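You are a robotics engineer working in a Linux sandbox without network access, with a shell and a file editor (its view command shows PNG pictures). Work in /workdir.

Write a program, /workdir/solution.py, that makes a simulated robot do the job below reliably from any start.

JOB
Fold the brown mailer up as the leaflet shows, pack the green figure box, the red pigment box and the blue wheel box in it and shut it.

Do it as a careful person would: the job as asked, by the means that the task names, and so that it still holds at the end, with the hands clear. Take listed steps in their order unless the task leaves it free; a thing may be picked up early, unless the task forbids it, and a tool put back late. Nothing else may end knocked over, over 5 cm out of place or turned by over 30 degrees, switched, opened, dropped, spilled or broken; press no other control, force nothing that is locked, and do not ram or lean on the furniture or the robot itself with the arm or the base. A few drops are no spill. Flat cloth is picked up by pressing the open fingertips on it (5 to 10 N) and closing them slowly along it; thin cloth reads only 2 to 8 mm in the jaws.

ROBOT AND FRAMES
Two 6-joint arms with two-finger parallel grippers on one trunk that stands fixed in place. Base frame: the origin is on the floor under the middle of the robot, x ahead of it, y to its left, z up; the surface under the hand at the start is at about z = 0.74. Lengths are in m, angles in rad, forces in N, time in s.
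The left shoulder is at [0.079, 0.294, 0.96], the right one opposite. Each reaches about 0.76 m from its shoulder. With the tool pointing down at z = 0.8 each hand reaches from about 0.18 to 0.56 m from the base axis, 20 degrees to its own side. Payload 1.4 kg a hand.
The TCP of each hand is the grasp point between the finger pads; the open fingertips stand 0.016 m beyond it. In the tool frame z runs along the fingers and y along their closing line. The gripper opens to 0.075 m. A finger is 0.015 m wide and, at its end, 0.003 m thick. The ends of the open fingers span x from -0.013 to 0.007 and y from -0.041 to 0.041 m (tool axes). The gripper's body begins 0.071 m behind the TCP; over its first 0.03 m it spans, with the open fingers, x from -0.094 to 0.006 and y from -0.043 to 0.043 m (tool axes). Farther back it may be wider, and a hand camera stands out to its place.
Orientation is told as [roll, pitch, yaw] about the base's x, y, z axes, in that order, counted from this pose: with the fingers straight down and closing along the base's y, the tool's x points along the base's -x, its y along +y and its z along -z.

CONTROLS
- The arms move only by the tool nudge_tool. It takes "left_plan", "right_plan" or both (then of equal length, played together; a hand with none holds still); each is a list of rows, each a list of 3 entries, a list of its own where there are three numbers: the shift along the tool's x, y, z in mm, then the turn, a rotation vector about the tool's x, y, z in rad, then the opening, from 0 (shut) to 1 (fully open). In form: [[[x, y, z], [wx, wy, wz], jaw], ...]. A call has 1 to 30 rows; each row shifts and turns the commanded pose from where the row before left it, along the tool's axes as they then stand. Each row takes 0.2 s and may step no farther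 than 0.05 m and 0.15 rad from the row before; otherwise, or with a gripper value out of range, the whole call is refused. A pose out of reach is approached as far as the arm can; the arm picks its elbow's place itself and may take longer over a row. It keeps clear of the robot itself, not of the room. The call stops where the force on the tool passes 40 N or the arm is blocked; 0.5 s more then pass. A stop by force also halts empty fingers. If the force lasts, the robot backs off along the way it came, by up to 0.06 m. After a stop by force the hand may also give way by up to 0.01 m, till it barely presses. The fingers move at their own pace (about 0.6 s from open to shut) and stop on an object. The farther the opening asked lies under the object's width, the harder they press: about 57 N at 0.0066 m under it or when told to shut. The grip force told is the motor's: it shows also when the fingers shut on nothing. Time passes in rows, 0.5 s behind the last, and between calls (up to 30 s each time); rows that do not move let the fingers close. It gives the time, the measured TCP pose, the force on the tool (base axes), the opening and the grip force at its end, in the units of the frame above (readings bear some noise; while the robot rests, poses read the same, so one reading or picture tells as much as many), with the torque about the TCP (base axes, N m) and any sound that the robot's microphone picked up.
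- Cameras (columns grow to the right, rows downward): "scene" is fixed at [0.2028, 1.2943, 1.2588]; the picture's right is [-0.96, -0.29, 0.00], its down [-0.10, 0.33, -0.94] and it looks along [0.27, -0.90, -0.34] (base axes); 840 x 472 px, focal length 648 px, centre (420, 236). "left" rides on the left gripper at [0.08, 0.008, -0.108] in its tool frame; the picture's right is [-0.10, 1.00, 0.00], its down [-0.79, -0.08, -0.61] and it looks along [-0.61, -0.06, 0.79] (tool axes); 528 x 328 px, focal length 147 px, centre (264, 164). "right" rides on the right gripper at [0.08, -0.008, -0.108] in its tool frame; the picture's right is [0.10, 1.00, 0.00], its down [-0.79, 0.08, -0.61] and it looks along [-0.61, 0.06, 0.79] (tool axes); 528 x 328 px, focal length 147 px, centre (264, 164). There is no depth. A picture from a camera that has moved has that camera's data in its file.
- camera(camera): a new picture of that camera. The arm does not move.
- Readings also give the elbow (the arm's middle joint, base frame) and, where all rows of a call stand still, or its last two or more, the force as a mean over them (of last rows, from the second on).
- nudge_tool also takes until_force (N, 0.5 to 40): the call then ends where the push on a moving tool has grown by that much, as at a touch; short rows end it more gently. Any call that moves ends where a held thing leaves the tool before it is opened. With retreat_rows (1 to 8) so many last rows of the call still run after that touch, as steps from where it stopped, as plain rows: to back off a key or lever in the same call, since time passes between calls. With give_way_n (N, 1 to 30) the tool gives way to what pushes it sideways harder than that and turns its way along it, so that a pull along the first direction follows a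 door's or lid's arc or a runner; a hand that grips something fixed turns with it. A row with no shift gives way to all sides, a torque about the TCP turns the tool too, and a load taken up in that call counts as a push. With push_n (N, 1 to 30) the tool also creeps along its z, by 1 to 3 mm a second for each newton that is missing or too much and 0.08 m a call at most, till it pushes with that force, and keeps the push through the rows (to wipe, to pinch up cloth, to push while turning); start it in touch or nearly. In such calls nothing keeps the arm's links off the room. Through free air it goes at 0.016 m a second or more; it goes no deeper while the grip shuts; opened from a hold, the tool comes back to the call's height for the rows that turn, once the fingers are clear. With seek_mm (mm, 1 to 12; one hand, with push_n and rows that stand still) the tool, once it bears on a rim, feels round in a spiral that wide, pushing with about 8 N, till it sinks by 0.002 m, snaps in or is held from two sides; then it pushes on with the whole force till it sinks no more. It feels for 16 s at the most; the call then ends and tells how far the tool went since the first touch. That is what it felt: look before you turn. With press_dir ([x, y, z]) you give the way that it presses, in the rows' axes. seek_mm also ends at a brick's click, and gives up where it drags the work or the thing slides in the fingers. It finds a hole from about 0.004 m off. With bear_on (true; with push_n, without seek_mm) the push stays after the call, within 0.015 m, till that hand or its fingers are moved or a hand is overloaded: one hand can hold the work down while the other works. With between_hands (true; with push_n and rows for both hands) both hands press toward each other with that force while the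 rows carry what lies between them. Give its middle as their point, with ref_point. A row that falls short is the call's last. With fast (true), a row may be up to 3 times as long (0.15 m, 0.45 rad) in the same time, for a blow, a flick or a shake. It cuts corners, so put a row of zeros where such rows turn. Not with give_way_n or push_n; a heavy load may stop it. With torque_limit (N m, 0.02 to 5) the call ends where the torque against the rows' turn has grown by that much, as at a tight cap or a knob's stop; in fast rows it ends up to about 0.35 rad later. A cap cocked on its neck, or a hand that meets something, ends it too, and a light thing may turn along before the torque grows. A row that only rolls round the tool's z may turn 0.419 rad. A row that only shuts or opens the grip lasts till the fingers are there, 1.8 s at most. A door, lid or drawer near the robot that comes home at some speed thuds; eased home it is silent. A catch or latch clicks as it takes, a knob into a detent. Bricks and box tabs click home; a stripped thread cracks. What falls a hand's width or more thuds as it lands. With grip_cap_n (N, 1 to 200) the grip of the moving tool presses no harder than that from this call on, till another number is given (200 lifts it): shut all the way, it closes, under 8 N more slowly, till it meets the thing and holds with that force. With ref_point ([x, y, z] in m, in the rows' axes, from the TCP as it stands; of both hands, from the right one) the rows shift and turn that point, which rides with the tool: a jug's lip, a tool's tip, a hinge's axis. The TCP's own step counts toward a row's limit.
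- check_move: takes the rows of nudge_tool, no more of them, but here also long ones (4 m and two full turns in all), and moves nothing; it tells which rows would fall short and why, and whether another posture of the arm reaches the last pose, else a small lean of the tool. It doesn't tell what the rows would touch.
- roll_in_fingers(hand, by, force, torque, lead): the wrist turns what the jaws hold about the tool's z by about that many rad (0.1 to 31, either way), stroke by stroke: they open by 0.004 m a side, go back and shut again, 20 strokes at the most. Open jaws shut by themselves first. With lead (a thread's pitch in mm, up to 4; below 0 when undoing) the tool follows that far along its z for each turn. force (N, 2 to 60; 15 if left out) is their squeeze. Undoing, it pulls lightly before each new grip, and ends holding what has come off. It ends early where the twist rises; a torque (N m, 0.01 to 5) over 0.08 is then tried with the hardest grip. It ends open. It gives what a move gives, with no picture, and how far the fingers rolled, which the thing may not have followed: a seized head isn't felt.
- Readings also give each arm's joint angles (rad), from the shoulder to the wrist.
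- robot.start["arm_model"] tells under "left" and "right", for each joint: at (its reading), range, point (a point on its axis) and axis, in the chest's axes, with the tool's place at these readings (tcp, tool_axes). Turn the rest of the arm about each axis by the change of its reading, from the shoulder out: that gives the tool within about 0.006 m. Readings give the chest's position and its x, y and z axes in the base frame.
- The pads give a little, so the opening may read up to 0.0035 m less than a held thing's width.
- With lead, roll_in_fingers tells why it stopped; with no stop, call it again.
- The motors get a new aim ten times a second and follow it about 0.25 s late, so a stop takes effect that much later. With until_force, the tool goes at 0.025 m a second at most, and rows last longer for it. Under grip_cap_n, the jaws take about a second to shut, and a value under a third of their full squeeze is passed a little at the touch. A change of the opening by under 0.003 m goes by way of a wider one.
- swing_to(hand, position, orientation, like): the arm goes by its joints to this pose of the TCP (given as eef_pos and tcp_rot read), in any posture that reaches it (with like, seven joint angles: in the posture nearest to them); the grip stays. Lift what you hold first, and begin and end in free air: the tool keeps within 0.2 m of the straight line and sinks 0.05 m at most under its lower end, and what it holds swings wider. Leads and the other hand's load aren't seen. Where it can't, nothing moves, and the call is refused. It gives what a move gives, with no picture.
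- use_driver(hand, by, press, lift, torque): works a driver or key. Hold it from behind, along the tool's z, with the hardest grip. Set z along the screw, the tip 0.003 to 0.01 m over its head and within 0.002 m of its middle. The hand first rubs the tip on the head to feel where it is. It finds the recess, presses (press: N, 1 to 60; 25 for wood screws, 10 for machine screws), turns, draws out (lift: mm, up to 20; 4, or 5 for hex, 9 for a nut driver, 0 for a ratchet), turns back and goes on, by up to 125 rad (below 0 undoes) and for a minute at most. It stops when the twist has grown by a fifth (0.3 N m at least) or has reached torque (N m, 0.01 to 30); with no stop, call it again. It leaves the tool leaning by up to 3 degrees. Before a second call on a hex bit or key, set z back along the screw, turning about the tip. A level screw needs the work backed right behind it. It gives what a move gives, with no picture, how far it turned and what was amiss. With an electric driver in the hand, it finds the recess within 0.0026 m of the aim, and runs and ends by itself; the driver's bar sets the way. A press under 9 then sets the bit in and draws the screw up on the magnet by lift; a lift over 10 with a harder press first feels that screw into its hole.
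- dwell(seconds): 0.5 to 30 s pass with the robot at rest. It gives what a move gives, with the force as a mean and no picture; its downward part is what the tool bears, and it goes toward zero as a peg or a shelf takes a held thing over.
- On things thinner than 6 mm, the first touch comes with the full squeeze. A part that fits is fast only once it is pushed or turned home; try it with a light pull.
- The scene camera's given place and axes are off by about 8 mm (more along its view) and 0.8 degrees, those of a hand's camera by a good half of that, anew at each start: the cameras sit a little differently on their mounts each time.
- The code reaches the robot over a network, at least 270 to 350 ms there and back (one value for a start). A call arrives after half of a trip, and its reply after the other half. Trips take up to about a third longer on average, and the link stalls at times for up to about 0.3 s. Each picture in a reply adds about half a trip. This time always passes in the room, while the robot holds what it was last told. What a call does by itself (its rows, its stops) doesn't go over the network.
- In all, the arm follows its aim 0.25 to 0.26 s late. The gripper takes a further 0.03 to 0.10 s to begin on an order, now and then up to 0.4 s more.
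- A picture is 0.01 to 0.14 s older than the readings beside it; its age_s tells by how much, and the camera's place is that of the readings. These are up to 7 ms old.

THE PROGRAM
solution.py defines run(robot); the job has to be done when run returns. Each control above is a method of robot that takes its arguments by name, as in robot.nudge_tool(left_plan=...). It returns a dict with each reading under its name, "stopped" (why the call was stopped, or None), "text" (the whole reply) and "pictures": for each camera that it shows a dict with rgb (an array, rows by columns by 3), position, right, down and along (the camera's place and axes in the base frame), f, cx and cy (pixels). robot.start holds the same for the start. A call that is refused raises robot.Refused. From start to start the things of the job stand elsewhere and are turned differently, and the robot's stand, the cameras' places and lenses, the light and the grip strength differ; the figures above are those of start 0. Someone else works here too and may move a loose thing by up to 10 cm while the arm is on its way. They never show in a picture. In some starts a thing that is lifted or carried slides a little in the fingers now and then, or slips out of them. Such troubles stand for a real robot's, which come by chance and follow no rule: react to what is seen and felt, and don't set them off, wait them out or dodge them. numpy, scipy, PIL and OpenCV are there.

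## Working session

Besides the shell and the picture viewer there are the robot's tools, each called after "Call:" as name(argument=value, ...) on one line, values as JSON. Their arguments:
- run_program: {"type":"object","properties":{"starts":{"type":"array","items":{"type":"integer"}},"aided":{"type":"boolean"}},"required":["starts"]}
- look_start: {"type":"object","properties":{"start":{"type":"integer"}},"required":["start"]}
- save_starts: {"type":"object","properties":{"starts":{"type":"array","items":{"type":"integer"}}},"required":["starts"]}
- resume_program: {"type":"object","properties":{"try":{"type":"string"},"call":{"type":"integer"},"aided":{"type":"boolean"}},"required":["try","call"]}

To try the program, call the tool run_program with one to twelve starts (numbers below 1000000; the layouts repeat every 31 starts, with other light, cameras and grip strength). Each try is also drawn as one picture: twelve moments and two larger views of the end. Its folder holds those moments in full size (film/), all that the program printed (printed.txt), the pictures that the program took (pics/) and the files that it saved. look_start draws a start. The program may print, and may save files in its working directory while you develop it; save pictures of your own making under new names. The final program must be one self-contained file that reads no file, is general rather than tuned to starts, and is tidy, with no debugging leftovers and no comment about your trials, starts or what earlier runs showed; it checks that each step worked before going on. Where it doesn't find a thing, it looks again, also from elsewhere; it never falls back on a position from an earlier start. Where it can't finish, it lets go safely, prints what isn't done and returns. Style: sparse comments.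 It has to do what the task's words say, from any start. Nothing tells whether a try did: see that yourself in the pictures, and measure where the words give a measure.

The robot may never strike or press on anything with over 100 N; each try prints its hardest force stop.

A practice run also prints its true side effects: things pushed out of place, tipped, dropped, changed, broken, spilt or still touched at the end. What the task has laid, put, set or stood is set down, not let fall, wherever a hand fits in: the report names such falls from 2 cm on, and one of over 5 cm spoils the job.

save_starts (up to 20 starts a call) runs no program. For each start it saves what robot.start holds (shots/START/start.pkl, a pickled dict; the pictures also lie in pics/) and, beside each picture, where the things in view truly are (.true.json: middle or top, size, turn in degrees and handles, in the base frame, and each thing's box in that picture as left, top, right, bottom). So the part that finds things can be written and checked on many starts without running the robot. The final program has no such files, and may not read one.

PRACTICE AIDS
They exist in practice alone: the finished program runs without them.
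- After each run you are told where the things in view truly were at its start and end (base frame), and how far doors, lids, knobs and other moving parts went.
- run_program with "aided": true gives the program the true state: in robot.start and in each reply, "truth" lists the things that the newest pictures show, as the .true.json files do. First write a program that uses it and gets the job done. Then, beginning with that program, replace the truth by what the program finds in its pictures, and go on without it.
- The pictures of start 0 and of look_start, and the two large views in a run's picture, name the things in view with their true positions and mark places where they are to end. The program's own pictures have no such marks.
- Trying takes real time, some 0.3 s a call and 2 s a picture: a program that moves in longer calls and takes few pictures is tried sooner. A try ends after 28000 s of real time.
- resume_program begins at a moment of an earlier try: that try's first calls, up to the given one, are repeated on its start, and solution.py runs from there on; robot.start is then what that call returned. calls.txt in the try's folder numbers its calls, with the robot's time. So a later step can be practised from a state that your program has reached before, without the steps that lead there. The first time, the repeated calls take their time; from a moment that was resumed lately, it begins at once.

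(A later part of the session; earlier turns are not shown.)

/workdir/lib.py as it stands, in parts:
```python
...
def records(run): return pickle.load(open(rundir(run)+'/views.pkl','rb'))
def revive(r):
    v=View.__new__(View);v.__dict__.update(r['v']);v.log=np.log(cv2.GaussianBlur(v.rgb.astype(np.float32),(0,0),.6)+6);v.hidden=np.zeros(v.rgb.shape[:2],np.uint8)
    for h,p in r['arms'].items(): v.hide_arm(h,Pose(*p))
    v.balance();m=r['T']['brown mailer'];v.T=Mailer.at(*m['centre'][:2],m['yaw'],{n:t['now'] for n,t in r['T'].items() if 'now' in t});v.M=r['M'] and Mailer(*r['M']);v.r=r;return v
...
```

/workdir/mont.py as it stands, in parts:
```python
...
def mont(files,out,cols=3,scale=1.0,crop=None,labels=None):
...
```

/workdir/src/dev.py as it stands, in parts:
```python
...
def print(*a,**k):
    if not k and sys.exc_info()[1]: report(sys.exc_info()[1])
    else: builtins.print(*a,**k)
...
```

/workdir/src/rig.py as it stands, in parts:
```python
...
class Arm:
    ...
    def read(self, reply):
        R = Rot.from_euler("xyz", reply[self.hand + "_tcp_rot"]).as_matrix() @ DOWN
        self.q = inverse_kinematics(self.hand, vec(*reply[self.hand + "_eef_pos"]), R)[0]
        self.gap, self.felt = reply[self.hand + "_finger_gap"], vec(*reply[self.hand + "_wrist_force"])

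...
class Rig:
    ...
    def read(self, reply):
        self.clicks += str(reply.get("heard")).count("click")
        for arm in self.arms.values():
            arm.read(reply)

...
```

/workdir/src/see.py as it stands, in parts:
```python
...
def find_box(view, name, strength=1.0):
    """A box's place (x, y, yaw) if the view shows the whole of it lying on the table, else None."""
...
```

```bash
cd /workdir && cp -r src bak/src_126
./x 'chain(c,0,10,tries=4)'; cat sm
```

```text
#!/bin/sh
# ./sm [run]: step summary
n=${1:-$(ls runs | tail -1 | cut -c1-3)}; for d in runs/${n}*; do echo "# $d"; grep -E '^##|TROUBLE|TXT|Error|False' $d/log.txt | sed 's/^## //' | cut -c1-170; done
```

Call:
run_program(starts=[132,133,134,135,136,137,138,139,140,141], aided=true)

```text
start 132: the program ran to its end; ended at 1133 s after 514 calls; force stops 0; side effects: none; picture: runs/127_start132/film.png
truly, at the start (base frame, m): brown mailer middle [0.443, 0.033, 0.741], turned -21.0 degrees; green figure box middle [0.316, -0.343, 0.748], turned -127.0 degrees; brown mailer inside top [0.445, 0.037, 0.743], turned -21.0 degrees; red pigment box middle [0.397, -0.185, 0.748], turned 73.0 degrees; blue wheel box middle [0.661, -0.191, 0.748], turned 164.0 degrees; brown mailer left wall top middle [0.275, 0.097, 0.741], turned to 0.0 degrees (shut 90.0, open 0.0); brown mailer left outer wall middle [0.312, 0.083, 0.741], turned to 0.0 degrees (shut 90.0, open 0.0); brown mailer left front ear middle [0.289, -0.012, 0.741], turned to -0.0 degrees (shut 90.0, open 0.0); brown mailer left inner wall middle [0.238, 0.111, 0.741], turned to 0.0 degrees (shut 90.0, open 0.0); brown mailer front wall middle [0.408, -0.058, 0.741], turned to 0.0 degrees (shut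 90.0, open 0.0); brown mailer left back ear middle [0.358, 0.169, 0.741], turned to 0.0 degrees (shut 90.0, open 0.0); brown mailer right front ear middle [0.528, -0.103, 0.741], turned to -0.0 degrees (shut 90.0, open 0.0); brown mailer back wall middle [0.478, 0.125, 0.741], turned to -0.0 degrees (shut 90.0, open 0.0); brown mailer left lid wing middle [0.401, 0.257, 0.741], turned to 0.0 degrees (shut 90.0, open 0.0); brown mailer right outer wall middle [0.574, -0.017, 0.741], turned to 0.0 degrees (shut 90.0, open 0.0); brown mailer lid middle [0.512, 0.215, 0.741], turned to -0.0 degrees (shut 90.0, open 0.0)
truly, at the end (base frame, m): brown mailer middle [0.431, -0.015, 0.741], turned -111.0 degrees; green figure box middle [0.316, -0.343, 0.748], turned -127.0 degrees; brown mailer inside top [0.434, -0.016, 0.743], turned -111.0 degrees; red pigment box middle [0.437, -0.324, 0.748], turned 0.0 degrees; blue wheel box middle [0.537, -0.322, 0.748], turned -180.0 degrees; brown mailer right lid wing middle [0.478, -0.161, 0.867], turned to 11.1 degrees (shut 90.0, open 0.0); brown mailer right wall top middle [0.394, -0.108, 0.815], turned to 89.2 degrees (shut 90.0, open 0.0); brown mailer right outer wall middle [0.393, -0.111, 0.778], turned to 89.6 degrees (shut 90.0, open 0.0); brown mailer right back ear middle [0.429, -0.122, 0.779], turned to 89.5 degrees (shut 90.0, open 0.0); brown mailer right inner wall middle [0.395, -0.105, 0.779], turned to 90.3 degrees (shut 90.0, open 0.0); brown mailer right front ear middle [0.359, -0.094, 0.779], turned to 89.5 degrees (shut 90.0, open 0.0); brown mailer tuck flap middle [0.574, -0.071, 0.941], turned to 0.1 degrees (shut 90.0, open 0.0); brown mailer lid middle [0.526, -0.052, 0.864], turned to -28.3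 degrees (shut 90.0, open 0.0); brown mailer left wall top middle [0.467, 0.078, 0.815], turned to 83.7 degrees (shut 90.0, open 0.0); brown mailer back wall middle [0.491, -0.039, 0.778], turned to 84.4 degrees (shut 90.0, open 0.0); brown mailer left front ear middle [0.433, 0.092, 0.779], turned to 89.5 degrees (shut 90.0, open 0.0)
truly, parts that move: brown mailer left wall top turns from 90 (shut) to 0 (open) degrees: 0 at the start, -0.2 to 90.5 on the way, 83.7 at the end; brown mailer left outer wall turns from 90 (shut) to 0 (open) degrees: 0 at the start, -0.2 to 90.3 on the way, 89.6 at the end; brown mailer left front ear turns from 90 (shut) to 0 (open) degrees: -0 at the start, -0 to 167.3 on the way, 89.5 at the end; brown mailer left inner wall turns from 90 (shut) to 0 (open) degrees: 0 at the start, 0 to 112.9 on the way, 95.7 at the end; brown mailer front wall turns from 90 (shut) to 0 (open) degrees: 0 at the start, -1 to 88.4 on the way, 84.3 at the end; brown mailer left back ear turns from 90 (shut) to 0 (open) degrees: 0 at the start, -10.5 to 121.2 on the way, 89.5 at the end; brown mailer right front ear turns from 90 (shut) to 0 (open) degrees: -0 at the start, -0 to 169.5 on the way, 89.5 at the end; brown mailer back wall turns from 90 (shut) to 0 (open) degrees: -0 at the start, -0.1 to 147.1 on the way, 84.4 at the end

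start 133: the program ran to its end; ended at 1141 s after 491 calls; force stops 0; side effects: none; picture: runs/127_start133/film.png
truly, at the start (base frame, m): brown mailer middle [0.398, 0.217, 0.741], turned -99.0 degrees; green figure box middle [0.381, -0.13, 0.748], turned 137.0 degrees; brown mailer inside top [0.402, 0.216, 0.743], turned -99.0 degrees; red pigment box middle [0.581, -0.095, 0.748], turned 164.0 degrees; blue wheel box middle [0.513, -0.239, 0.748], turned 57.0 degrees; brown mailer front wall middle [0.301, 0.232, 0.741], turned to 0.0 degrees (shut 90.0, open 0.0); brown mailer right front ear middle [0.282, 0.106, 0.741], turned to -0.0 degrees (shut 90.0, open 0.0); brown mailer right inner wall middle [0.363, 0.001, 0.741], turned to 0.0 degrees (shut 90.0, open 0.0); brown mailer right outer wall middle [0.376, 0.079, 0.741], turned to 0.0 degrees (shut 90.0, open 0.0); brown mailer right wall top middle [0.369, 0.039, 0.741], turned to 0.0 degrees (shut 90.0, open 0.0); brown mailer left front ear middle [0.322, 0.358, 0.741], turned to -0.0 degrees (shut 90.0, open 0.0); brown mailer back wall middle [0.495, 0.202, 0.741], turned to -0.0 degrees (shut 90.0, open 0.0); brown mailer right back ear middle [0.473, 0.076, 0.741], turned to 0.0 degrees (shut 90.0, open 0.0); brown mailer left outer wall middle [0.42, 0.355, 0.741], turned to 0.0 degrees (shut 90.0, open 0.0); brown mailer left wall top middle [0.426, 0.395, 0.741], turned to 0.0 degrees (shut 90.0, open 0.0); brown mailer left back ear middle [0.513, 0.328, 0.741], turned to 0.0 degrees (shut 90.0, open 0.0)
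truly, at the end (base frame, m): brown mailer right wall top middle [0.43, -0.093, 0.815], turned to 87.4 degrees (shut 90.0, open 0.0); brown mailer right front ear middle [0.393, -0.091, 0.779], turned to 89.5 degrees (shut 90.0, open 0.0); brown mailer right outer wall middle [0.43, -0.096, 0.778], turned to 89.6 degrees (shut 90.0, open 0.0); brown mailer right inner wall middle [0.431, -0.089, 0.779], turned to 92.0 degrees (shut 90.0, open 0.0); brown mailer left wall top middle [0.438, 0.107, 0.815], turned to 87.2 degrees (shut 90.0, open 0.0); brown mailer left front ear middle [0.401, 0.109, 0.779], turned to 89.5 degrees (shut 90.0, open 0.0); brown mailer lid middle [0.443, 0.007, 0.812], turned to 97.6 degrees (shut 90.0, open 0.0); brown mailer left outer wall middle [0.439, 0.111, 0.778], turned to 89.6 degrees (shut 90.0, open 0.0); brown mailer left inner wall middle [0.438, 0.103, 0.779], turned to 92.3 degrees (shut 90.0, open 0.0); brown mailer left lid wing middle [0.448, 0.099, 0.785], turned to 89.2 degrees (shut 90.0, open 0.0); brown mailer front wall middle [0.369, 0.01, 0.778], turned to 84.1 degrees (shut 90.0, open 0.0); brown mailer tuck flap middle [0.38, 0.009, 0.777], turned to 81.3 degrees (shut 90.0, open 0.0); brown mailer left back ear middle [0.476, 0.106, 0.779], turned to 89.5 degrees (shut 90.0, open 0.0)
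truly, parts that move: brown mailer front wall turns from 90 (shut) to 0 (open) degrees: 0 at the start, 0 to 91.1 on the way, 84.1 at the end; brown mailer right front ear turns from 90 (shut) to 0 (open) degrees: -0 at the start, -0 to 166.9 on the way, 89.5 at the end; brown mailer right inner wall turns from 90 (shut) to 0 (open) degrees: 0 at the start, 0 to 111 on the way, 92 at the end; brown mailer right outer wall turns from 90 (shut) to 0 (open) degrees: 0 at the start, 0 to 90.2 on the way, 89.6 at the end; brown mailer right wall top turns from 90 (shut) to 0 (open) degrees: 0 at the start, 0 to 89.9 on the way, 87.4 at the end; brown mailer left front ear turns from 90 (shut) to 0 (open) degrees: -0 at the start, -0 to 166.5 on the way, 89.5 at the end; brown mailer back wall turns from 90 (shut) to 0 (open) degrees: -0 at the start, -0 to 148.7 on the way, 84.6 at the end; brown mailer right back ear turns from 90 (shut) to 0 (open) degrees: 0 at the start, -29.6 to 170.9 on the way, 89.5 at the end

start 134: the program ran to its end; ended at 1150 s after 516 calls; force stops 0; side effects: none; picture: runs/127_start134/film.png
truly, at the start (base frame, m): brown mailer middle [0.473, 0.234, 0.741], turned -80.0 degrees; green figure box middle [0.379, -0.176, 0.748], turned -177.0 degrees; brown mailer inside top [0.477, 0.235, 0.743], turned -80.0 degrees; red pigment box middle [0.505, -0.17, 0.748], turned -105.0 degrees; blue wheel box middle [0.611, -0.107, 0.748], turned 31.0 degrees; brown mailer front wall middle [0.377, 0.217, 0.741], turned to 0.0 degrees (shut 90.0, open 0.0); brown mailer right front ear middle [0.4, 0.092, 0.741], turned to -0.0 degrees (shut 90.0, open 0.0); brown mailer left front ear middle [0.356, 0.343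, 0.741], turned to -0.0 degrees (shut 90.0, open 0.0); brown mailer right outer wall middle [0.497, 0.096, 0.741], turned to 0.0 degrees (shut 90.0, open 0.0); brown mailer right wall top middle [0.504, 0.057, 0.741], turned to 0.0 degrees (shut 90.0, open 0.0); brown mailer right inner wall middle [0.511, 0.018, 0.741], turned to 0.0 degrees (shut 90.0, open 0.0); brown mailer left outer wall middle [0.449, 0.372, 0.741], turned to 0.0 degrees (shut 90.0, open 0.0); brown mailer back wall middle [0.57, 0.251, 0.741], turned to -0.0 degrees (shut 90.0, open 0.0); brown mailer right back ear middle [0.59, 0.125, 0.741], turned to 0.0 degrees (shut 90.0, open 0.0); brown mailer left wall top middle [0.442, 0.411, 0.741], turned to 0.0 degrees (shut 90.0, open 0.0); brown mailer left inner wall middle [0.435, 0.45, 0.741], turned to 0.0 degrees (shut 90.0, open 0.0)
truly, at the end (base frame, m): brown mailer right wall top middle [0.423, -0.112, 0.815], turned to 88.7 degrees (shut 90.0, open 0.0); brown mailer right front ear middle [0.386, -0.112, 0.779], turned to 89.6 degrees (shut 90.0, open 0.0); brown mailer right outer wall middle [0.423, -0.116, 0.778], turned to 89.6 degrees (shut 90.0, open 0.0); brown mailer right inner wall middle [0.423, -0.109, 0.779], turned to 90.8 degrees (shut 90.0, open 0.0); brown mailer left wall top middle [0.428, 0.088, 0.815], turned to 87.3 degrees (shut 90.0, open 0.0); brown mailer lid middle [0.43, -0.012, 0.812], turned to 94.4 degrees (shut 90.0, open 0.0); brown mailer left front ear middle [0.39, 0.089, 0.779], turned to 89.5 degrees (shut 90.0, open 0.0); brown mailer left outer wall middle [0.428, 0.091, 0.778], turned to 89.6 degrees (shut 90.0, open 0.0); brown mailer left lid wing middle [0.433, 0.08, 0.785], turned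 to 89.2 degrees (shut 90.0, open 0.0); brown mailer left inner wall middle [0.428, 0.084, 0.779], turned to 92.1 degrees (shut 90.0, open 0.0); brown mailer front wall middle [0.36, -0.011, 0.778], turned to 84.2 degrees (shut 90.0, open 0.0); brown mailer tuck flap middle [0.369, -0.011, 0.777], turned to 84.8 degrees (shut 90.0, open 0.0)
truly, parts that move: brown mailer front wall turns from 90 (shut) to 0 (open) degrees: 0 at the start, 0 to 89.6 on the way, 84.2 at the end; brown mailer right front ear turns from 90 (shut) to 0 (open) degrees: -0 at the start, -0 to 169.5 on the way, 89.6 at the end; brown mailer left front ear turns from 90 (shut) to 0 (open) degrees: -0 at the start, -0 to 168.6 on the way, 89.5 at the end; brown mailer right outer wall turns from 90 (shut) to 0 (open) degrees: 0 at the start, 0 to 90.3 on the way, 89.6 at the end; brown mailer right wall top turns from 90 (shut) to 0 (open) degrees: 0 at the start, -0.2 to 98.7 on the way, 88.7 at the end; brown mailer right inner wall turns from 90 (shut) to 0 (open) degrees: 0 at the start, -0.3 to 109.5 on the way, 90.8 at the end; brown mailer left outer wall turns from 90 (shut) to 0 (open) degrees: 0 at the start, 0 to 90.2 on the way, 89.6 at the end; brown mailer back wall turns from 90 (shut) to 0 (open) degrees: -0 at the start, -0.1 to 147.8 on the way, 87.8 at the end

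start 135: the program ran to its end; ended at 1111 s after 474 calls; force stops 0; side effects: none; picture: runs/127_start135/film.png
truly, at the start (base frame, m): brown mailer middle [0.333, 0.123, 0.742], turned -113.0 degrees; green figure box middle [0.302, -0.257, 0.748], turned 114.0 degrees; brown mailer inside top [0.337, 0.121, 0.743], turned -113.0 degrees; red pigment box middle [0.489, -0.37, 0.748], turned -165.0 degrees; blue wheel box middle [0.457, -0.149, 0.748], turned 115.0 degrees; brown mailer right outer wall middle [0.278, -0.005, 0.742], turned to 0.0 degrees (shut 90.0, open 0.0); brown mailer right front ear middle [0.194, 0.044, 0.742], turned to -0.0 degrees (shut 90.0, open 0.0); brown mailer right wall top middle [0.262, -0.042, 0.742], turned to -0.0 degrees (shut 90.0, open 0.0); brown mailer front wall middle [0.244, 0.162, 0.742], turned to -0.0 degrees (shut 90.0, open 0.0); brown mailer right back ear middle [0.371, -0.033, 0.742], turned to -0.0 degrees (shut 90.0, open 0.0); brown mailer right inner wall middle [0.246, -0.078, 0.742], turned to -0.0 degrees (shut 90.0, open 0.0); brown mailer back wall middle [0.423, 0.084, 0.742], turned to -0.0 degrees (shut 90.0, open 0.0); brown mailer left front ear middle [0.296, 0.279, 0.742], turned to -0.0 degrees (shut 90.0, open 0.0); brown mailer left outer wall middle [0.389, 0.251, 0.742], turned to -0.0 degrees (shut 90.0, open 0.0); brown mailer right lid wing middle [0.464, -0.064, 0.742], turned to -0.0 degrees (shut 90.0, open 0.0); brown mailer lid middle [0.512, 0.045, 0.742], turned to -0.0 degrees (shut 90.0, open 0.0)
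truly, at the end (base frame, m): brown mailer right wall top middle [0.418, -0.105, 0.815], turned to 88.8 degrees (shut 90.0, open 0.0); brown mailer right front ear middle [0.381, -0.102, 0.779], turned to 89.5 degrees (shut 90.0, open 0.0); brown mailer right outer wall middle [0.418, -0.108, 0.778], turned to 89.6 degrees (shut 90.0, open 0.0); brown mailer right inner wall middle [0.419, -0.101, 0.779], turned to 90.6 degrees (shut 90.0, open 0.0); brown mailer left wall top middle [0.432, 0.095, 0.815], turned to 88.1 degrees (shut 90.0, open 0.0); brown mailer left front ear middle [0.394, 0.098, 0.779], turned to 89.5 degrees (shut 90.0, open 0.0); brown mailer left outer wall middle [0.432, 0.099, 0.778], turned to 89.6 degrees (shut 90.0, open 0.0); brown mailer lid middle [0.433, -0.005, 0.812], turned to 97.2 degrees (shut 90.0, open 0.0); brown mailer left inner wall middle [0.431, 0.092, 0.779], turned to 91.3 degrees (shut 90.0, open 0.0); brown mailer left lid wing middle [0.44, 0.087, 0.785], turned to 89.2 degrees (shut 90.0, open 0.0); brown mailer front wall middle [0.36, 0.0, 0.778], turned to 84.2 degrees (shut 90.0, open 0.0); brown mailer tuck flap middle [0.37, -0.001, 0.777], turned to 81.8 degrees (shut 90.0, open 0.0)
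truly, parts that move: brown mailer right outer wall turns from 90 (shut) to 0 (open) degrees: 0 at the start, 0 to 90.1 on the way, 89.6 at the end; brown mailer right front ear turns from 90 (shut) to 0 (open) degrees: -0 at the start, -0 to 169.9 on the way, 89.5 at the end; brown mailer right wall top turns from 90 (shut) to 0 (open) degrees: -0 at the start, -0 to 90.1 on the way, 88.8 at the end; brown mailer front wall turns from 90 (shut) to 0 (open) degrees: -0 at the start, -0 to 89.9 on the way, 84.2 at the end; brown mailer right back ear turns from 90 (shut) to 0 (open) degrees: -0 at the start, -29.4 to 167.7 on the way, 89.5 at the end; brown mailer right inner wall turns from 90 (shut) to 0 (open) degrees: -0 at the start, -0 to 104.6 on the way, 90.6 at the end; brown mailer back wall turns from 90 (shut) to 0 (open) degrees: -0 at the start, -0 to 148.7 on the way, 85 at the end; brown mailer left front ear turns from 90 (shut) to 0 (open) degrees: -0 at the start, -0 to 170.4 on the way, 89.5 at the end

start 136: the program ran to its end; ended at 1254 s after 538 calls; force stops 0; side effects: none; picture: runs/127_start136/film.png
truly, at the start (base frame, m): brown mailer middle [0.484, 0.221, 0.741], turned 61.0 degrees; green figure box middle [0.332, -0.22, 0.748], turned 78.0 degrees; brown mailer inside top [0.481, 0.223, 0.743], turned 61.0 degrees; red pigment box middle [0.32, -0.04, 0.748], turned 157.0 degrees; blue wheel box middle [0.544, -0.147, 0.748], turned 93.0 degrees; brown mailer left back ear middle [0.338, 0.156, 0.741], turned to 0.0 degrees (shut 90.0, open 0.0); brown mailer left lid wing middle [0.256, 0.211, 0.741], turned to 0.0 degrees (shut 90.0, open 0.0); brown mailer left outer wall middle [0.417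, 0.099, 0.741], turned to 0.0 degrees (shut 90.0, open 0.0); brown mailer left wall top middle [0.397, 0.064, 0.741], turned to 0.0 degrees (shut 90.0, open 0.0); brown mailer left inner wall middle [0.378, 0.029, 0.741], turned to 0.0 degrees (shut 90.0, open 0.0); brown mailer back wall middle [0.398, 0.269, 0.741], turned to -0.0 degrees (shut 90.0, open 0.0); brown mailer lid middle [0.314, 0.315, 0.741], turned to -0.0 degrees (shut 90.0, open 0.0); brown mailer tuck flap middle [0.233, 0.36, 0.741], turned to -0.0 degrees (shut 90.0, open 0.0); brown mailer left front ear middle [0.507, 0.063, 0.741], turned to -0.0 degrees (shut 90.0, open 0.0); brown mailer right lid wing middle [0.372, 0.42, 0.741], turned to 0.0 degrees (shut 90.0, open 0.0); brown mailer front wall middle [0.57, 0.174, 0.741], turned to 0.0 degrees (shut 90.0, open 0.0)
truly, at the end (base frame, m): brown mailer right wall top middle [0.417, -0.094, 0.815], turned to 88.6 degrees (shut 90.0, open 0.0); brown mailer right front ear middle [0.38, -0.095, 0.779], turned to 89.5 degrees (shut 90.0, open 0.0); brown mailer right outer wall middle [0.417, -0.098, 0.778], turned to 89.6 degrees (shut 90.0, open 0.0); brown mailer right inner wall middle [0.417, -0.091, 0.779], turned to 90.9 degrees (shut 90.0, open 0.0); brown mailer left wall top middle [0.413, 0.106, 0.815], turned to 87.8 degrees (shut 90.0, open 0.0); brown mailer lid middle [0.423, 0.006, 0.812], turned to 97.1 degrees (shut 90.0, open 0.0); brown mailer left front ear middle [0.375, 0.105, 0.779], turned to 89.5 degrees (shut 90.0, open 0.0); brown mailer left outer wall middle [0.413, 0.109, 0.778], turned to 89.6 degrees (shut 90.0, open 0.0); brown mailer left inner wall middle [0.413, 0.102, 0.779], turned to 91.6 degrees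 (shut 90.0, open 0.0); brown mailer left lid wing middle [0.422, 0.098, 0.785], turned to 89.2 degrees (shut 90.0, open 0.0); brown mailer front wall middle [0.35, 0.004, 0.778], turned to 84.2 degrees (shut 90.0, open 0.0); brown mailer tuck flap middle [0.36, 0.005, 0.777], turned to 81.8 degrees (shut 90.0, open 0.0)
truly, parts that move: brown mailer left back ear turns from 90 (shut) to 0 (open) degrees: 0 at the start, -12.3 to 121.1 on the way, 89.5 at the end; brown mailer left lid wing turns from 90 (shut) to 0 (open) degrees: 0 at the start, 0 to 154.9 on the way, 89.2 at the end; brown mailer left outer wall turns from 90 (shut) to 0 (open) degrees: 0 at the start, -0.1 to 90.2 on the way, 89.6 at the end; brown mailer left wall top turns from 90 (shut) to 0 (open) degrees: 0 at the start, 0 to 90.5 on the way, 87.8 at the end; brown mailer left inner wall turns from 90 (shut) to 0 (open) degrees: 0 at the start, -0.1 to 109.7 on the way, 91.6 at the end; brown mailer back wall turns from 90 (shut) to 0 (open) degrees: -0 at the start, -0.1 to 148 on the way, 85.1 at the end; brown mailer lid turns from 90 (shut) to 0 (open) degrees: -0 at the start, -59.8 to 97.1 on the way, 97.1 at the end; brown mailer tuck flap turns from 90 (shut) to 0 (open) degrees: -0 at the start, -0.6 to 102.8 on the way, 81.8 at the end

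start 137: the program ran to its end; ended at 1708 s after 650 calls; force stops 0; side effects: figure box broken; picture: runs/127_start137/film.png
truly, at the start (base frame, m): brown mailer middle [0.357, 0.067, 0.741], turned -85.0 degrees; green figure box middle [0.551, -0.179, 0.748], turned 102.0 degrees; brown mailer inside top [0.361, 0.068, 0.743], turned -85.0 degrees; red pigment box middle [0.419, -0.333, 0.748], turned -78.0 degrees; blue wheel box middle [0.527, -0.309, 0.748], turned 80.0 degrees; brown mailer front wall middle [0.259, 0.059, 0.741], turned to 0.0 degrees (shut 90.0, open 0.0); brown mailer left outer wall middle [0.345, 0.207, 0.741], turned to 0.0 degrees (shut 90.0, open 0.0); brown mailer left front ear middle [0.25, 0.187, 0.741], turned to -0.0 degrees (shut 90.0, open 0.0); brown mailer back wall middle [0.454, 0.075, 0.741], turned to -0.0 degrees (shut 90.0, open 0.0); brown mailer right front ear middle [0.27, -0.068, 0.741], turned to -0.0 degrees (shut 90.0, open 0.0); brown mailer right outer wall middle [0.368, -0.072, 0.741], turned to 0.0 degrees (shut 90.0, open 0.0); brown mailer left wall top middle [0.342, 0.247, 0.741], turned to 0.0 degrees (shut 90.0, open 0.0); brown mailer left back ear middle [0.443, 0.202, 0.741], turned to 0.0 degrees (shut 90.0, open 0.0); brown mailer right inner wall middle [0.374, -0.151, 0.741], turned to 0.0 degrees (shut 90.0, open 0.0); brown mailer right back ear middle [0.463, -0.052, 0.741], turned to 0.0 degrees (shut 90.0, open 0.0); brown mailer right wall top middle [0.371, -0.112, 0.741], turned to 0.0 degrees (shut 90.0, open 0.0)
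truly, at the end (base frame, m): brown mailer middle [0.416, -0.023, 0.741], turned -112.0 degrees; green figure box middle [0.623, -0.329, 0.748], turned -1.0 degrees; brown mailer inside top [0.42, -0.025, 0.743], turned -112.0 degrees; red pigment box middle [0.419, -0.333, 0.748], turned -78.0 degrees; blue wheel box middle [0.527, -0.309, 0.748], turned 80.0 degrees; brown mailer right lid wing middle [0.464, -0.17, 0.867], turned to 11.9 degrees (shut 90.0, open 0.0); brown mailer right wall top middle [0.379, -0.116, 0.815], turned to 84.3 degrees (shut 90.0, open 0.0); brown mailer right back ear middle [0.414, -0.13, 0.779], turned to 89.5 degrees (shut 90.0, open 0.0); brown mailer right outer wall middle [0.378, -0.12, 0.778], turned to 89.6 degrees (shut 90.0, open 0.0); brown mailer right inner wall middle [0.381, -0.113, 0.779], turned to 95.1 degrees (shut 90.0, open 0.0); brown mailer tuck flap middle [0.562, -0.081, 0.939], turned to 0.0 degrees (shut 90.0, open 0.0); brown mailer right front ear middle [0.344, -0.103, 0.779], turned to 89.5 degrees (shut 90.0, open 0.0); brown mailer lid middle [0.512, -0.061, 0.863], turned to -29.0 degrees (shut 90.0, open 0.0); brown mailer back wall middle [0.477, -0.047, 0.778], turned to 84.1 degrees (shut 90.0, open 0.0); brown mailer left wall top middle [0.453, 0.07, 0.815], turned to 81.2 degrees (shut 90.0, open 0.0); brown mailer left front ear middle [0.418, 0.084, 0.779], turned to 89.5 degrees (shut 90.0, open 0.0)
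truly, parts that move: brown mailer front wall turns from 90 (shut) to 0 (open) degrees: 0 at the start, 0 to 89.2 on the way, 84 at the end; brown mailer left outer wall turns from 90 (shut) to 0 (open) degrees: 0 at the start, 0 to 90.1 on the way, 89.6 at the end; brown mailer left front ear turns from 90 (shut) to 0 (open) degrees: -0 at the start, -0 to 167 on the way, 89.5 at the end; brown mailer back wall turns from 90 (shut) to 0 (open) degrees: -0 at the start, -0.2 to 147 on the way, 84.1 at the end; brown mailer right front ear turns from 90 (shut) to 0 (open) degrees: -0 at the start, -0 to 168.1 on the way, 89.5 at the end; brown mailer right outer wall turns from 90 (shut) to 0 (open) degrees: 0 at the start, 0 to 90 on the way, 89.6 at the end; brown mailer left wall top turns from 90 (shut) to 0 (open) degrees: 0 at the start, 0 to 88.1 on the way, 81.2 at the end; brown mailer left back ear turns from 90 (shut) to 0 (open) degrees: 0 at the start, -10.7 to 121.4 on the way, 89.5 at the end

start 138: the program ran to its end; ended at 1230 s after 534 calls; force stops 0; side effects: none; picture: runs/127_start138/film.png
truly, at the start (base frame, m): brown mailer middle [0.452, 0.169, 0.741], turned -83.0 degrees; green figure box middle [0.5, -0.208, 0.748], turned -161.0 degrees; brown mailer inside top [0.456, 0.17, 0.743], turned -83.0 degrees; red pigment box middle [0.516, -0.123, 0.748], turned 5.0 degrees; blue wheel box middle [0.729, -0.246, 0.748], turned 45.0 degrees; brown mailer front wall middle [0.355, 0.157, 0.741], turned to 0.0 degrees (shut 90.0, open 0.0); brown mailer right front ear middle [0.372, 0.03, 0.741], turned to -0.0 degrees (shut 90.0, open 0.0); brown mailer left front ear middle [0.34, 0.284, 0.741],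 turned to -0.0 degrees (shut 90.0, open 0.0); brown mailer right inner wall middle [0.48, -0.048, 0.741], turned to 0.0 degrees (shut 90.0, open 0.0); brown mailer right outer wall middle [0.47, 0.03, 0.741], turned to 0.0 degrees (shut 90.0, open 0.0); brown mailer right wall top middle [0.475, -0.009, 0.741], turned to 0.0 degrees (shut 90.0, open 0.0); brown mailer left outer wall middle [0.435, 0.308, 0.741], turned to 0.0 degrees (shut 90.0, open 0.0); brown mailer back wall middle [0.55, 0.181, 0.741], turned to -0.0 degrees (shut 90.0, open 0.0); brown mailer left wall top middle [0.43, 0.348, 0.741], turned to 0.0 degrees (shut 90.0, open 0.0); brown mailer right back ear middle [0.564, 0.055, 0.741], turned to 0.0 degrees (shut 90.0, open 0.0); brown mailer left inner wall middle [0.425, 0.387, 0.741], turned to 0.0 degrees (shut 90.0, open 0.0)
truly, at the end (base frame, m): brown mailer right wall top middle [0.432, -0.095, 0.815], turned to 88.9 degrees (shut 90.0, open 0.0); brown mailer right front ear middle [0.394, -0.094, 0.779], turned to 89.5 degrees (shut 90.0, open 0.0); brown mailer right outer wall middle [0.432, -0.098, 0.778], turned to 89.6 degrees (shut 90.0, open 0.0); brown mailer right inner wall middle [0.432, -0.091, 0.779], turned to 90.6 degrees (shut 90.0, open 0.0); brown mailer left wall top middle [0.437, 0.105, 0.815], turned to 87.8 degrees (shut 90.0, open 0.0); brown mailer left front ear middle [0.4, 0.106, 0.779], turned to 89.5 degrees (shut 90.0, open 0.0); brown mailer lid middle [0.443, 0.005, 0.812], turned to 97.3 degrees (shut 90.0, open 0.0); brown mailer left outer wall middle [0.437, 0.109, 0.778], turned to 89.6 degrees (shut 90.0, open 0.0); brown mailer left inner wall middle [0.437, 0.102, 0.779], turned to 91.7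 degrees (shut 90.0, open 0.0); brown mailer left lid wing middle [0.446, 0.097, 0.785], turned to 89.2 degrees (shut 90.0, open 0.0); brown mailer front wall middle [0.369, 0.007, 0.778], turned to 84.2 degrees (shut 90.0, open 0.0); brown mailer tuck flap middle [0.379, 0.007, 0.777], turned to 81.6 degrees (shut 90.0, open 0.0)
truly, parts that move: brown mailer front wall turns from 90 (shut) to 0 (open) degrees: 0 at the start, 0 to 88.4 on the way, 84.2 at the end; brown mailer right front ear turns from 90 (shut) to 0 (open) degrees: -0 at the start, -0 to 167.6 on the way, 89.5 at the end; brown mailer left front ear turns from 90 (shut) to 0 (open) degrees: -0 at the start, -0 to 167.2 on the way, 89.5 at the end; brown mailer right inner wall turns from 90 (shut) to 0 (open) degrees: 0 at the start, 0 to 103 on the way, 90.6 at the end; brown mailer right outer wall turns from 90 (shut) to 0 (open) degrees: 0 at the start, 0 to 89.8 on the way, 89.6 at the end; brown mailer right wall top turns from 90 (shut) to 0 (open) degrees: 0 at the start, 0 to 98.4 on the way, 88.9 at the end; brown mailer left outer wall turns from 90 (shut) to 0 (open) degrees: 0 at the start, 0 to 90.3 on the way, 89.6 at the end; brown mailer back wall turns from 90 (shut) to 0 (open) degrees: -0 at the start, -0.1 to 147.8 on the way, 84.9 at the end

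start 139: the program ran to its end; ended at 1140 s after 489 calls; force stops 0; side effects: none; picture: runs/127_start139/film.png
truly, at the start (base frame, m): brown mailer middle [0.331, 0.085, 0.741], turned -91.0 degrees; green figure box middle [0.295, -0.243, 0.748], turned 88.0 degrees; brown mailer inside top [0.335, 0.085, 0.743], turned -91.0 degrees; red pigment box middle [0.463, -0.302, 0.748], turned 167.0 degrees; blue wheel box middle [0.529, -0.156, 0.748], turned 33.0 degrees; brown mailer front wall middle [0.233, 0.088, 0.741], turned to 0.0 degrees (shut 90.0, open 0.0); brown mailer right front ear middle [0.231, -0.04, 0.741], turned to -0.0 degrees (shut 90.0, open 0.0); brown mailer right outer wall middle [0.328, -0.055, 0.741], turned to 0.0 degrees (shut 90.0, open 0.0); brown mailer right inner wall middle [0.326, -0.134, 0.741], turned to 0.0 degrees (shut 90.0, open 0.0); brown mailer right wall top middle [0.327, -0.094, 0.741], turned to 0.0 degrees (shut 90.0, open 0.0); brown mailer back wall middle [0.429, 0.083, 0.741], turned to -0.0 degrees (shut 90.0, open 0.0); brown mailer left front ear middle [0.237, 0.215, 0.741], turned to -0.0 degrees (shut 90.0, open 0.0); brown mailer right back ear middle [0.425, -0.045, 0.741], turned to 0.0 degrees (shut 90.0, open 0.0); brown mailer left outer wall middle [0.334, 0.225, 0.741], turned to 0.0 degrees (shut 90.0, open 0.0); brown mailer left wall top middle [0.335, 0.265, 0.741], turned to 0.0 degrees (shut 90.0, open 0.0); brown mailer left back ear middle [0.431, 0.211, 0.741], turned to 0.0 degrees (shut 90.0, open 0.0)
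truly, at the end (base frame, m): brown mailer right wall top middle [0.4, -0.103, 0.815], turned to 87.9 degrees (shut 90.0, open 0.0); brown mailer right front ear middle [0.363, -0.101, 0.779], turned to 89.6 degrees (shut 90.0, open 0.0); brown mailer right outer wall middle [0.4, -0.107, 0.778], turned to 89.6 degrees (shut 90.0, open 0.0); brown mailer right lid wing middle [0.402, -0.096, 0.785], turned to 89.2 degrees (shut 90.0, open 0.0); brown mailer right inner wall middle [0.4, -0.1, 0.779], turned to 91.6 degrees (shut 90.0, open 0.0); brown mailer left wall top middle [0.411, 0.097, 0.815], turned to 87.4 degrees (shut 90.0, open 0.0); brown mailer left front ear middle [0.374, 0.099, 0.779], turned to 89.6 degrees (shut 90.0, open 0.0); brown mailer lid middle [0.406, -0.003, 0.812], turned to 91.2 degrees (shut 90.0, open 0.0); brown mailer left outer wall middle [0.411, 0.1, 0.778], turned to 89.6 degrees (shut 90.0, open 0.0); brown mailer left lid wing middle [0.412, 0.089, 0.785], turned to 89.2 degrees (shut 90.0, open 0.0); brown mailer left inner wall middle [0.411, 0.093, 0.779], turned to 92.1 degrees (shut 90.0, open 0.0); brown mailer front wall middle [0.341, 0.0, 0.778], turned to 84.1 degrees (shut 90.0, open 0.0); brown mailer tuck flap middle [0.347, 0.0, 0.777], turned to 88.4 degrees (shut 90.0, open 0.0)
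truly, parts that move: brown mailer front wall turns from 90 (shut) to 0 (open) degrees: 0 at the start, 0 to 90.3 on the way, 84.1 at the end; brown mailer right front ear turns from 90 (shut) to 0 (open) degrees: -0 at the start, -0 to 168.9 on the way, 89.6 at the end; brown mailer right outer wall turns from 90 (shut) to 0 (open) degrees: 0 at the start, -0.1 to 90.2 on the way, 89.6 at the end; brown mailer right inner wall turns from 90 (shut) to 0 (open) degrees: 0 at the start, 0 to 111.1 on the way, 91.6 at the end; brown mailer right wall top turns from 90 (shut) to 0 (open) degrees: 0 at the start, 0 to 89.7 on the way, 87.9 at the end; brown mailer back wall turns from 90 (shut) to 0 (open) degrees: -0 at the start, -0.1 to 148.5 on the way, 91 at the end; brown mailer left front ear turns from 90 (shut) to 0 (open) degrees: -0 at the start, -0 to 170.4 on the way, 89.6 at the end; brown mailer right back ear turns from 90 (shut) to 0 (open) degrees: 0 at the start, -29.1 to 166.7 on the way, 89.5 at the end

start 140: the program ran to its end; ended at 1138 s after 490 calls; force stops 0; side effects: none; picture: runs/127_start140/film.png
truly, at the start (base frame, m): brown mailer middle [0.337, 0.207, 0.741], turned -77.0 degrees; green figure box middle [0.249, -0.066, 0.748], turned -89.0 degrees; brown mailer inside top [0.341, 0.208, 0.743], turned -77.0 degrees; red pigment box middle [0.495, -0.26, 0.748], turned 114.0 degrees; blue wheel box middle [0.586, -0.01, 0.748], turned 103.0 degrees; brown mailer front wall middle [0.242, 0.185, 0.741], turned to 0.0 degrees (shut 90.0, open 0.0); brown mailer back wall middle [0.433, 0.229, 0.741], turned to -0.0 degrees (shut 90.0, open 0.0); brown mailer left outer wall middle [0.306, 0.343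, 0.741], turned to 0.0 degrees (shut 90.0, open 0.0); brown mailer right outer wall middle [0.369, 0.07, 0.741], turned to 0.0 degrees (shut 90.0, open 0.0); brown mailer left front ear middle [0.215, 0.31, 0.741], turned to -0.0 degrees (shut 90.0, open 0.0); brown mailer right inner wall middle [0.387, -0.007, 0.741], turned to 0.0 degrees (shut 90.0, open 0.0); brown mailer left back ear middle [0.403, 0.353, 0.741], turned to 0.0 degrees (shut 90.0, open 0.0); brown mailer right front ear middle [0.272, 0.061, 0.741], turned to -0.0 degrees (shut 90.0, open 0.0); brown mailer right back ear middle [0.46, 0.104, 0.741], turned to 0.0 degrees (shut 90.0, open 0.0); brown mailer left wall top middle [0.297, 0.382, 0.741], turned to 0.0 degrees (shut 90.0, open 0.0); brown mailer right wall top middle [0.378, 0.032, 0.741], turned to 0.0 degrees (shut 90.0, open 0.0)
truly, at the end (base frame, m): brown mailer right wall top middle [0.414, -0.102, 0.815], turned to 88.8 degrees (shut 90.0, open 0.0); brown mailer right front ear middle [0.377, -0.102, 0.779], turned to 89.5 degrees (shut 90.0, open 0.0); brown mailer right outer wall middle [0.414, -0.106, 0.778], turned to 89.6 degrees (shut 90.0, open 0.0); brown mailer right lid wing middle [0.422, -0.095, 0.785], turned to 89.2 degrees (shut 90.0, open 0.0); brown mailer right inner wall middle [0.414, -0.099, 0.779], turned to 90.6 degrees (shut 90.0, open 0.0); brown mailer left wall top middle [0.415, 0.098, 0.815], turned to 87.7 degrees (shut 90.0, open 0.0); brown mailer lid middle [0.422, -0.002, 0.812], turned to 96.6 degrees (shut 90.0, open 0.0); brown mailer left front ear middle [0.378, 0.098, 0.779], turned to 89.5 degrees (shut 90.0, open 0.0); brown mailer left outer wall middle [0.415, 0.101, 0.778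], turned to 89.6 degrees (shut 90.0, open 0.0); brown mailer left inner wall middle [0.415, 0.094, 0.779], turned to 91.7 degrees (shut 90.0, open 0.0); brown mailer left lid wing middle [0.423, 0.09, 0.785], turned to 89.2 degrees (shut 90.0, open 0.0); brown mailer front wall middle [0.35, -0.002, 0.778], turned to 84.2 degrees (shut 90.0, open 0.0); brown mailer tuck flap middle [0.359, -0.002, 0.777], turned to 82.5 degrees (shut 90.0, open 0.0)
truly, parts that move: brown mailer front wall turns from 90 (shut) to 0 (open) degrees: 0 at the start, 0 to 88.4 on the way, 84.2 at the end; brown mailer back wall turns from 90 (shut) to 0 (open) degrees: -0 at the start, -0.1 to 147.7 on the way, 85.6 at the end; brown mailer left outer wall turns from 90 (shut) to 0 (open) degrees: 0 at the start, 0 to 90.3 on the way, 89.6 at the end; brown mailer right outer wall turns from 90 (shut) to 0 (open) degrees: 0 at the start, 0 to 90.3 on the way, 89.6 at the end; brown mailer left front ear turns from 90 (shut) to 0 (open) degrees: -0 at the start, -0 to 169 on the way, 89.5 at the end; brown mailer right inner wall turns from 90 (shut) to 0 (open) degrees: 0 at the start, 0 to 105.8 on the way, 90.6 at the end; brown mailer left back ear turns from 90 (shut) to 0 (open) degrees: 0 at the start, -11.4 to 121.7 on the way, 89.5 at the end; brown mailer right front ear turns from 90 (shut) to 0 (open) degrees: -0 at the start, -0 to 168.5 on the way, 89.5 at the end

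start 141: the program ran to its end; ended at 1160 s after 505 calls; force stops 0; side effects: none; picture: runs/127_start141/film.png
truly, at the start (base frame, m): brown mailer middle [0.352, 0.31, 0.741], turned -109.0 degrees; green figure box middle [0.452, 0.054, 0.748], turned 165.0 degrees; brown mailer inside top [0.356, 0.308, 0.743], turned -109.0 degrees; red pigment box middle [0.491, -0.234, 0.748], turned 4.0 degrees; blue wheel box middle [0.55, -0.086, 0.748], turned -33.0 degrees; brown mailer back wall middle [0.445, 0.278, 0.741], turned to -0.0 degrees (shut 90.0, open 0.0); brown mailer right outer wall middle [0.307, 0.177, 0.741], turned to 0.0 degrees (shut 90.0, open 0.0); brown mailer right back ear middle [0.403, 0.158, 0.741], turned to 0.0 degrees (shut 90.0, open 0.0); brown mailer front wall middle [0.259, 0.341, 0.741], turned to 0.0 degrees (shut 90.0, open 0.0); brown mailer right wall top middle [0.294, 0.139, 0.741], turned to 0.0 degrees (shut 90.0, open 0.0); brown mailer right front ear middle [0.219, 0.22, 0.741], turned to -0.0 degrees (shut 90.0, open 0.0); brown mailer left outer wall middle [0.397, 0.442, 0.741], turned to 0.0 degrees (shut 90.0, open 0.0); brown mailer left back ear middle [0.484, 0.4, 0.741], turned to 0.0 degrees (shut 90.0, open 0.0); brown mailer lid middle [0.536, 0.247, 0.741], turned to -0.0 degrees (shut 90.0, open 0.0); brown mailer right lid wing middle [0.498, 0.134, 0.741], turned to 0.0 degrees (shut 90.0, open 0.0); brown mailer right inner wall middle [0.282, 0.102, 0.741], turned to 0.0 degrees (shut 90.0, open 0.0)
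truly, at the end (base frame, m): brown mailer right wall top middle [0.417, -0.091, 0.815], turned to 85.1 degrees (shut 90.0, open 0.0); brown mailer right front ear middle [0.379, -0.091, 0.779], turned to 89.7 degrees (shut 90.0, open 0.0); brown mailer right outer wall middle [0.417, -0.094, 0.778], turned to 89.6 degrees (shut 90.0, open 0.0); brown mailer right inner wall middle [0.417, -0.087, 0.779], turned to 94.3 degrees (shut 90.0, open 0.0); brown mailer left wall top middle [0.415, 0.109, 0.815], turned to 84.3 degrees (shut 90.0, open 0.0); brown mailer lid middle [0.419, 0.009, 0.812], turned to 93.5 degrees (shut 90.0, open 0.0); brown mailer left front ear middle [0.378, 0.109, 0.779], turned to 89.7 degrees (shut 90.0, open 0.0); brown mailer left outer wall middle [0.415, 0.113, 0.778], turned to 89.6 degrees (shut 90.0, open 0.0); brown mailer left lid wing middle [0.42, 0.102, 0.785], turned to 89.2 degrees (shut 90.0, open 0.0); brown mailer left inner wall middle [0.415, 0.106, 0.779], turned to 95.1 degrees (shut 90.0, open 0.0); brown mailer front wall middle [0.351, 0.009, 0.778], turned to 83.9 degrees (shut 90.0, open 0.0); brown mailer tuck flap middle [0.359, 0.009, 0.777], turned to 85.9 degrees (shut 90.0, open 0.0)
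truly, parts that move: brown mailer back wall turns from 90 (shut) to 0 (open) degrees: -0 at the start, -0.1 to 148.6 on the way, 88.8 at the end; brown mailer right outer wall turns from 90 (shut) to 0 (open) degrees: 0 at the start, -0.1 to 90.3 on the way, 89.6 at the end; brown mailer right back ear turns from 90 (shut) to 0 (open) degrees: 0 at the start, -29.3 to 169.7 on the way, 89.5 at the end; brown mailer front wall turns from 90 (shut) to 0 (open) degrees: 0 at the start, 0 to 89.8 on the way, 83.9 at the end; brown mailer right wall top turns from 90 (shut) to 0 (open) degrees: 0 at the start, 0 to 87.3 on the way, 85.1 at the end; brown mailer right front ear turns from 90 (shut) to 0 (open) degrees: -0 at the start, -0 to 168.5 on the way, 89.7 at the end; brown mailer left outer wall turns from 90 (shut) to 0 (open) degrees: 0 at the start, -0.1 to 90.4 on the way, 89.6 at the end; brown mailer left back ear turns from 90 (shut) to 0 (open) degrees: 0 at the start, -12.4 to 120.1 on the way, 89.5 at the end
```

```bash
cd /workdir; for d in runs/127*; do echo $d $(grep -E '^## 9|^TROUBLE|FAILED|leant|Error' $d/log.txt | sed -E 's/^(## 9 [-0-9,]+).*/\1/' | cut -c1-150); done
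```

```text
runs/127_start132 TROUBLE 396 the right arm would meet the room's wall pack_box pick_box travel TROUBLE 434 the right arm would meet the room's wall pack_box pick_box travel TROUBLE 472 the right arm would meet the room's wall pack_box pick_box travel TROUBLE 510 the right arm would meet the room's wall pack_box pick_box travel ## FAILED
runs/127_start133 ## 9 434,7,-92
runs/127_start134 ## 9 426,-12,-91
runs/127_start135 ## 9 425,-5,-94
runs/127_start136 ## 9 415,6,-89
runs/127_start137 TROUBLE 391 the green figure box could not be picked up pack_box pick_box TROUBLE 476 the green figure box could not be picked up pack_box pick_box TROUBLE 561 the green figure box could not be picked up pack_box pick_box TROUBLE 646 the green figure box could not be picked up pack_box pick_box ## FAILED
runs/127_start138 ## 9 434,5,-92
runs/127_start139 TROUBLE 276 stopped in row 4 (right hand): the arm was blocked (hand on something outside); the comman unhook_front rest travel ## 9 406,-3,-93
runs/127_start140 ## 9 415,-2,-90
runs/127_start141 ## 9 416,9,-90
```

```bash
cd /workdir
sed -n '/^== 1 /,/^== 2 /p' runs/127_start137/log.txt | cut -c1-140; sed -n '/^== 7/,/TROUBLE/p' runs/127_start137/log.txt | cut -c1-140| tail -n +8 | head -16; grep -B5 -A3 TROUBLE runs/127_start139/log.txt | cut -c1-150; cat > t1.py <<'E'
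exec(open('/workdir/lib.py').read())
R=[r for r in records('127_start137') if r['fn'] in('pick_box','locate_boxes') and r['n']>300][:6]
print([(r['n'],r['fn'],None if (p:=find_box(revive(r),'green figure box')) is None else p*[1e3,1e3,1]) for r in R])
mont([r['v']['rgb'][...,::-1].copy() for r in R if r['v']['name']=='right'][:2],'v/a.png',2,1.3)
E
python t1.py; sed -n '/^BOXES/,$p' src/see.py
```

```text
== 1 32 t64.7
pick_box R257,174,52 e0,-2,-3 F-1,1,-1 g50 GRE:551,-179,795,102,0
clear_boxes R413,239,50 e0,-3,-5 F0,1,-1 g50 GRE:628,-324,794,0,0
clear_boxes R414,239,61 e1,-3,-4 F-0,-2,-0 g75 GRE:629,-325,748,0,0
## 1 357,67,-85
== 2 43 t91.5
 est-true -2.7,3.4,0.2 l-6 s0.73
 TXT heard: crack, crack
pick_box R216,304,50 e3,-3,-5 F-0,1,-0 g50 GRE:628,-327,792,0,1
pick_box R216,304,61 e2,-3,-4 F-0,1,-1 g75 GRE:628,-327,748,0,0
pick_box R219,302,50 e4,-5,-5 F-0,-2,-1 g49 GRE:622,-330,790,-1,1
pick_box R219,305,61 e3,-1,-4 F-0,2,-1 g75 GRE:626,-331,748,-1,0
pick_box R220,304,53 e3,-2,-2 F-0,-1,-0 g50 GRE:624,-331,795,-1,1
pick_box R220,304,63 e2,-2,-2 F0,-1,-1 g75 GRE:625,-331,748,-1,0
pick_box R221,303,51 e3,-3,-4 F0,-2,-2 g50 GRE:622,-331,793,-1,1
pick_box R220,303,61 e2,-2,-4 F0,-1,-2 g75 GRE:623,-331,748,0,0
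pick_box R221,303,55 e1,-0,-0 F1,-1,-1 g50 GRE:623,-331,798,-1,0
pick_box R220,303,62 e1,-0,-3 F0,-0,-0 g75 GRE:623,-331,748,0,0
pick_box R220,302,51 e1,-2,-4 F0,-2,-0 g50 GRE:622,-330,792,-1,1
pick_box R220,302,62 e1,-1,-3 F-0,-0,-1 g75 GRE:624,-330,748,0,0
pick_box R220,303,50 e0,-2,-5 F-0,1,-1 g50 GRE:623,-330,792,-1,1
pick_box R220,304,64 e0,-1,-1 F0,-1,-1 g75 GRE:625,-331,748,-1,0
carry_to L-99,45,23 e-4,2,-2 F-1,-1,6 g2 
release L-103,-40,51 e-15,-22,-25 F0,2,-1 g34 fw:84 low:-0 lbe:72 M:453,62,-84,2
 TXT left hand out of reach, approached as far as the arm can: row 19 (row 19: joint 4 at its end (1 is at the shoulder); short by 0.014 m and 0.052 r
 TXT stopped in row 4 (right hand): the arm was blocked (hand on something outside); the commanded pose is now the measured one
unhook_front L-238,-81,239 e0,0,0 F-0,-1,-0 R98,23,33 e0,0,0 F-1,1,1 g14 M:454,61,-84,0
TROUBLE 276 stopped in row 4 (right hand): the arm was blocked (hand on something outside); the comman unhook_front rest travel
## t 454,61,-84 fw:84 bw:84 lbe:72 rfe:90 rbe:90 rlw:5 row:90 rwt:89 riw:90
release L-251,-97,296 e-0,1,1 F-0,1,1 
release R104,-31,64 e4,-7,-5 F-0,2,-2 g44 
[(343, 'locate_boxes', array([ 627. , -317.4,    0. ])), (345, 'pick_box', array([ 625. , -324.2,   -0. ])), (349, 'locate_boxes', array([ 625.7, -318.6,    2.1])), (351, 'pick_box', array([ 624.2, -326.5,   -0. ])), (355, 'locate_boxes', array([ 624.5, -323.4,    1.7])), (357, 'pick_box', array([ 622.8, -328. ,    0. ]))]
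BOXES = {"green figure box": (100, 55), "red pigment box": (90, 50), "blue wheel box": (80, 46)}
BOX_HEIGHT = 16


def box_colour(name, colour, strength=1.0):
    r, g, b = np.moveaxis(colour, -1, 0) / strength
    tests = {"green": (g - r > 0.14) & (g - b > 0.09), "red": r - g > 0.22 + 1.7 * np.abs(g - b),
             "blue": (b - r > 0.25) & (b - g > 0.15)}
    return tests[name.split()[0]] & (colour.max(-1) > -1.5)


def footprint(place, size, margin=0.0):
    corners = vec((1, 1), (-1, 1), (-1, -1), (1, -1)) * (vec(*size) / 2 + margin) / 1000
    return place[:2] + corners @ rot("z", place[2])[:2, :2].T


def find_box(view, name, strength=1.0):
    """A box's place (x, y, yaw) if the view shows the whole of it lying on the table, else None."""
    size, cell, corner = vec(*BOXES[name]), 0.0015, vec(0.12, -0.52)
    grid = np.stack(np.meshgrid(np.arange(500), np.arange(600)), -1) * cell + corner
    pixels = view.project(np.dstack([grid, np.full(grid.shape[:2], TABLE + BOX_HEIGHT / 1000)]))
    coloured = view.sample(np.float32(box_colour(name, view.log, strength) & (view.hidden == 0)), pixels) > 0.5
    coloured = cv2.morphologyEx(np.uint8(coloured), cv2.MORPH_CLOSE, cv2.getStructuringElement(cv2.MORPH_ELLIPSE, (15, 15)))
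    found = []
    for contour in cv2.findContours(coloured, cv2.RETR_EXTERNAL, cv2.CHAIN_APPROX_SIMPLE)[0]:
        if cv2.contourArea(contour) * (cell * 1000) ** 2 > 0.4 * size.prod():
            top = cv2.convexHull(contour)[:, 0] * cell + corner
            bottom = view.p[:2] + (top - view.p[:2]) * (view.p[2] - TABLE) / (view.p[2] - TABLE - BOX_HEIGHT / 1000)
            area, both = cv2.intersectConvexConvex(np.float32(top * 1000), np.float32(bottom * 1000))
            if area > 0:
                centre, sides, yaw = cv2.minAreaRect(both)
                misfit = np.abs(sorted(sides, reverse=True) - size + 3).max()
                found.append((misfit, centre[0] / 1000, centre[1] / 1000, yaw - 90 * (sides[0] < sides[1])))
    if found and min(found)[0] < 17:
        return vec(*min(found)[1:])
    # Glare can wash the colour out.
    return find_box(view, name, strength * 0.67) if strength > 0.5 else None
```

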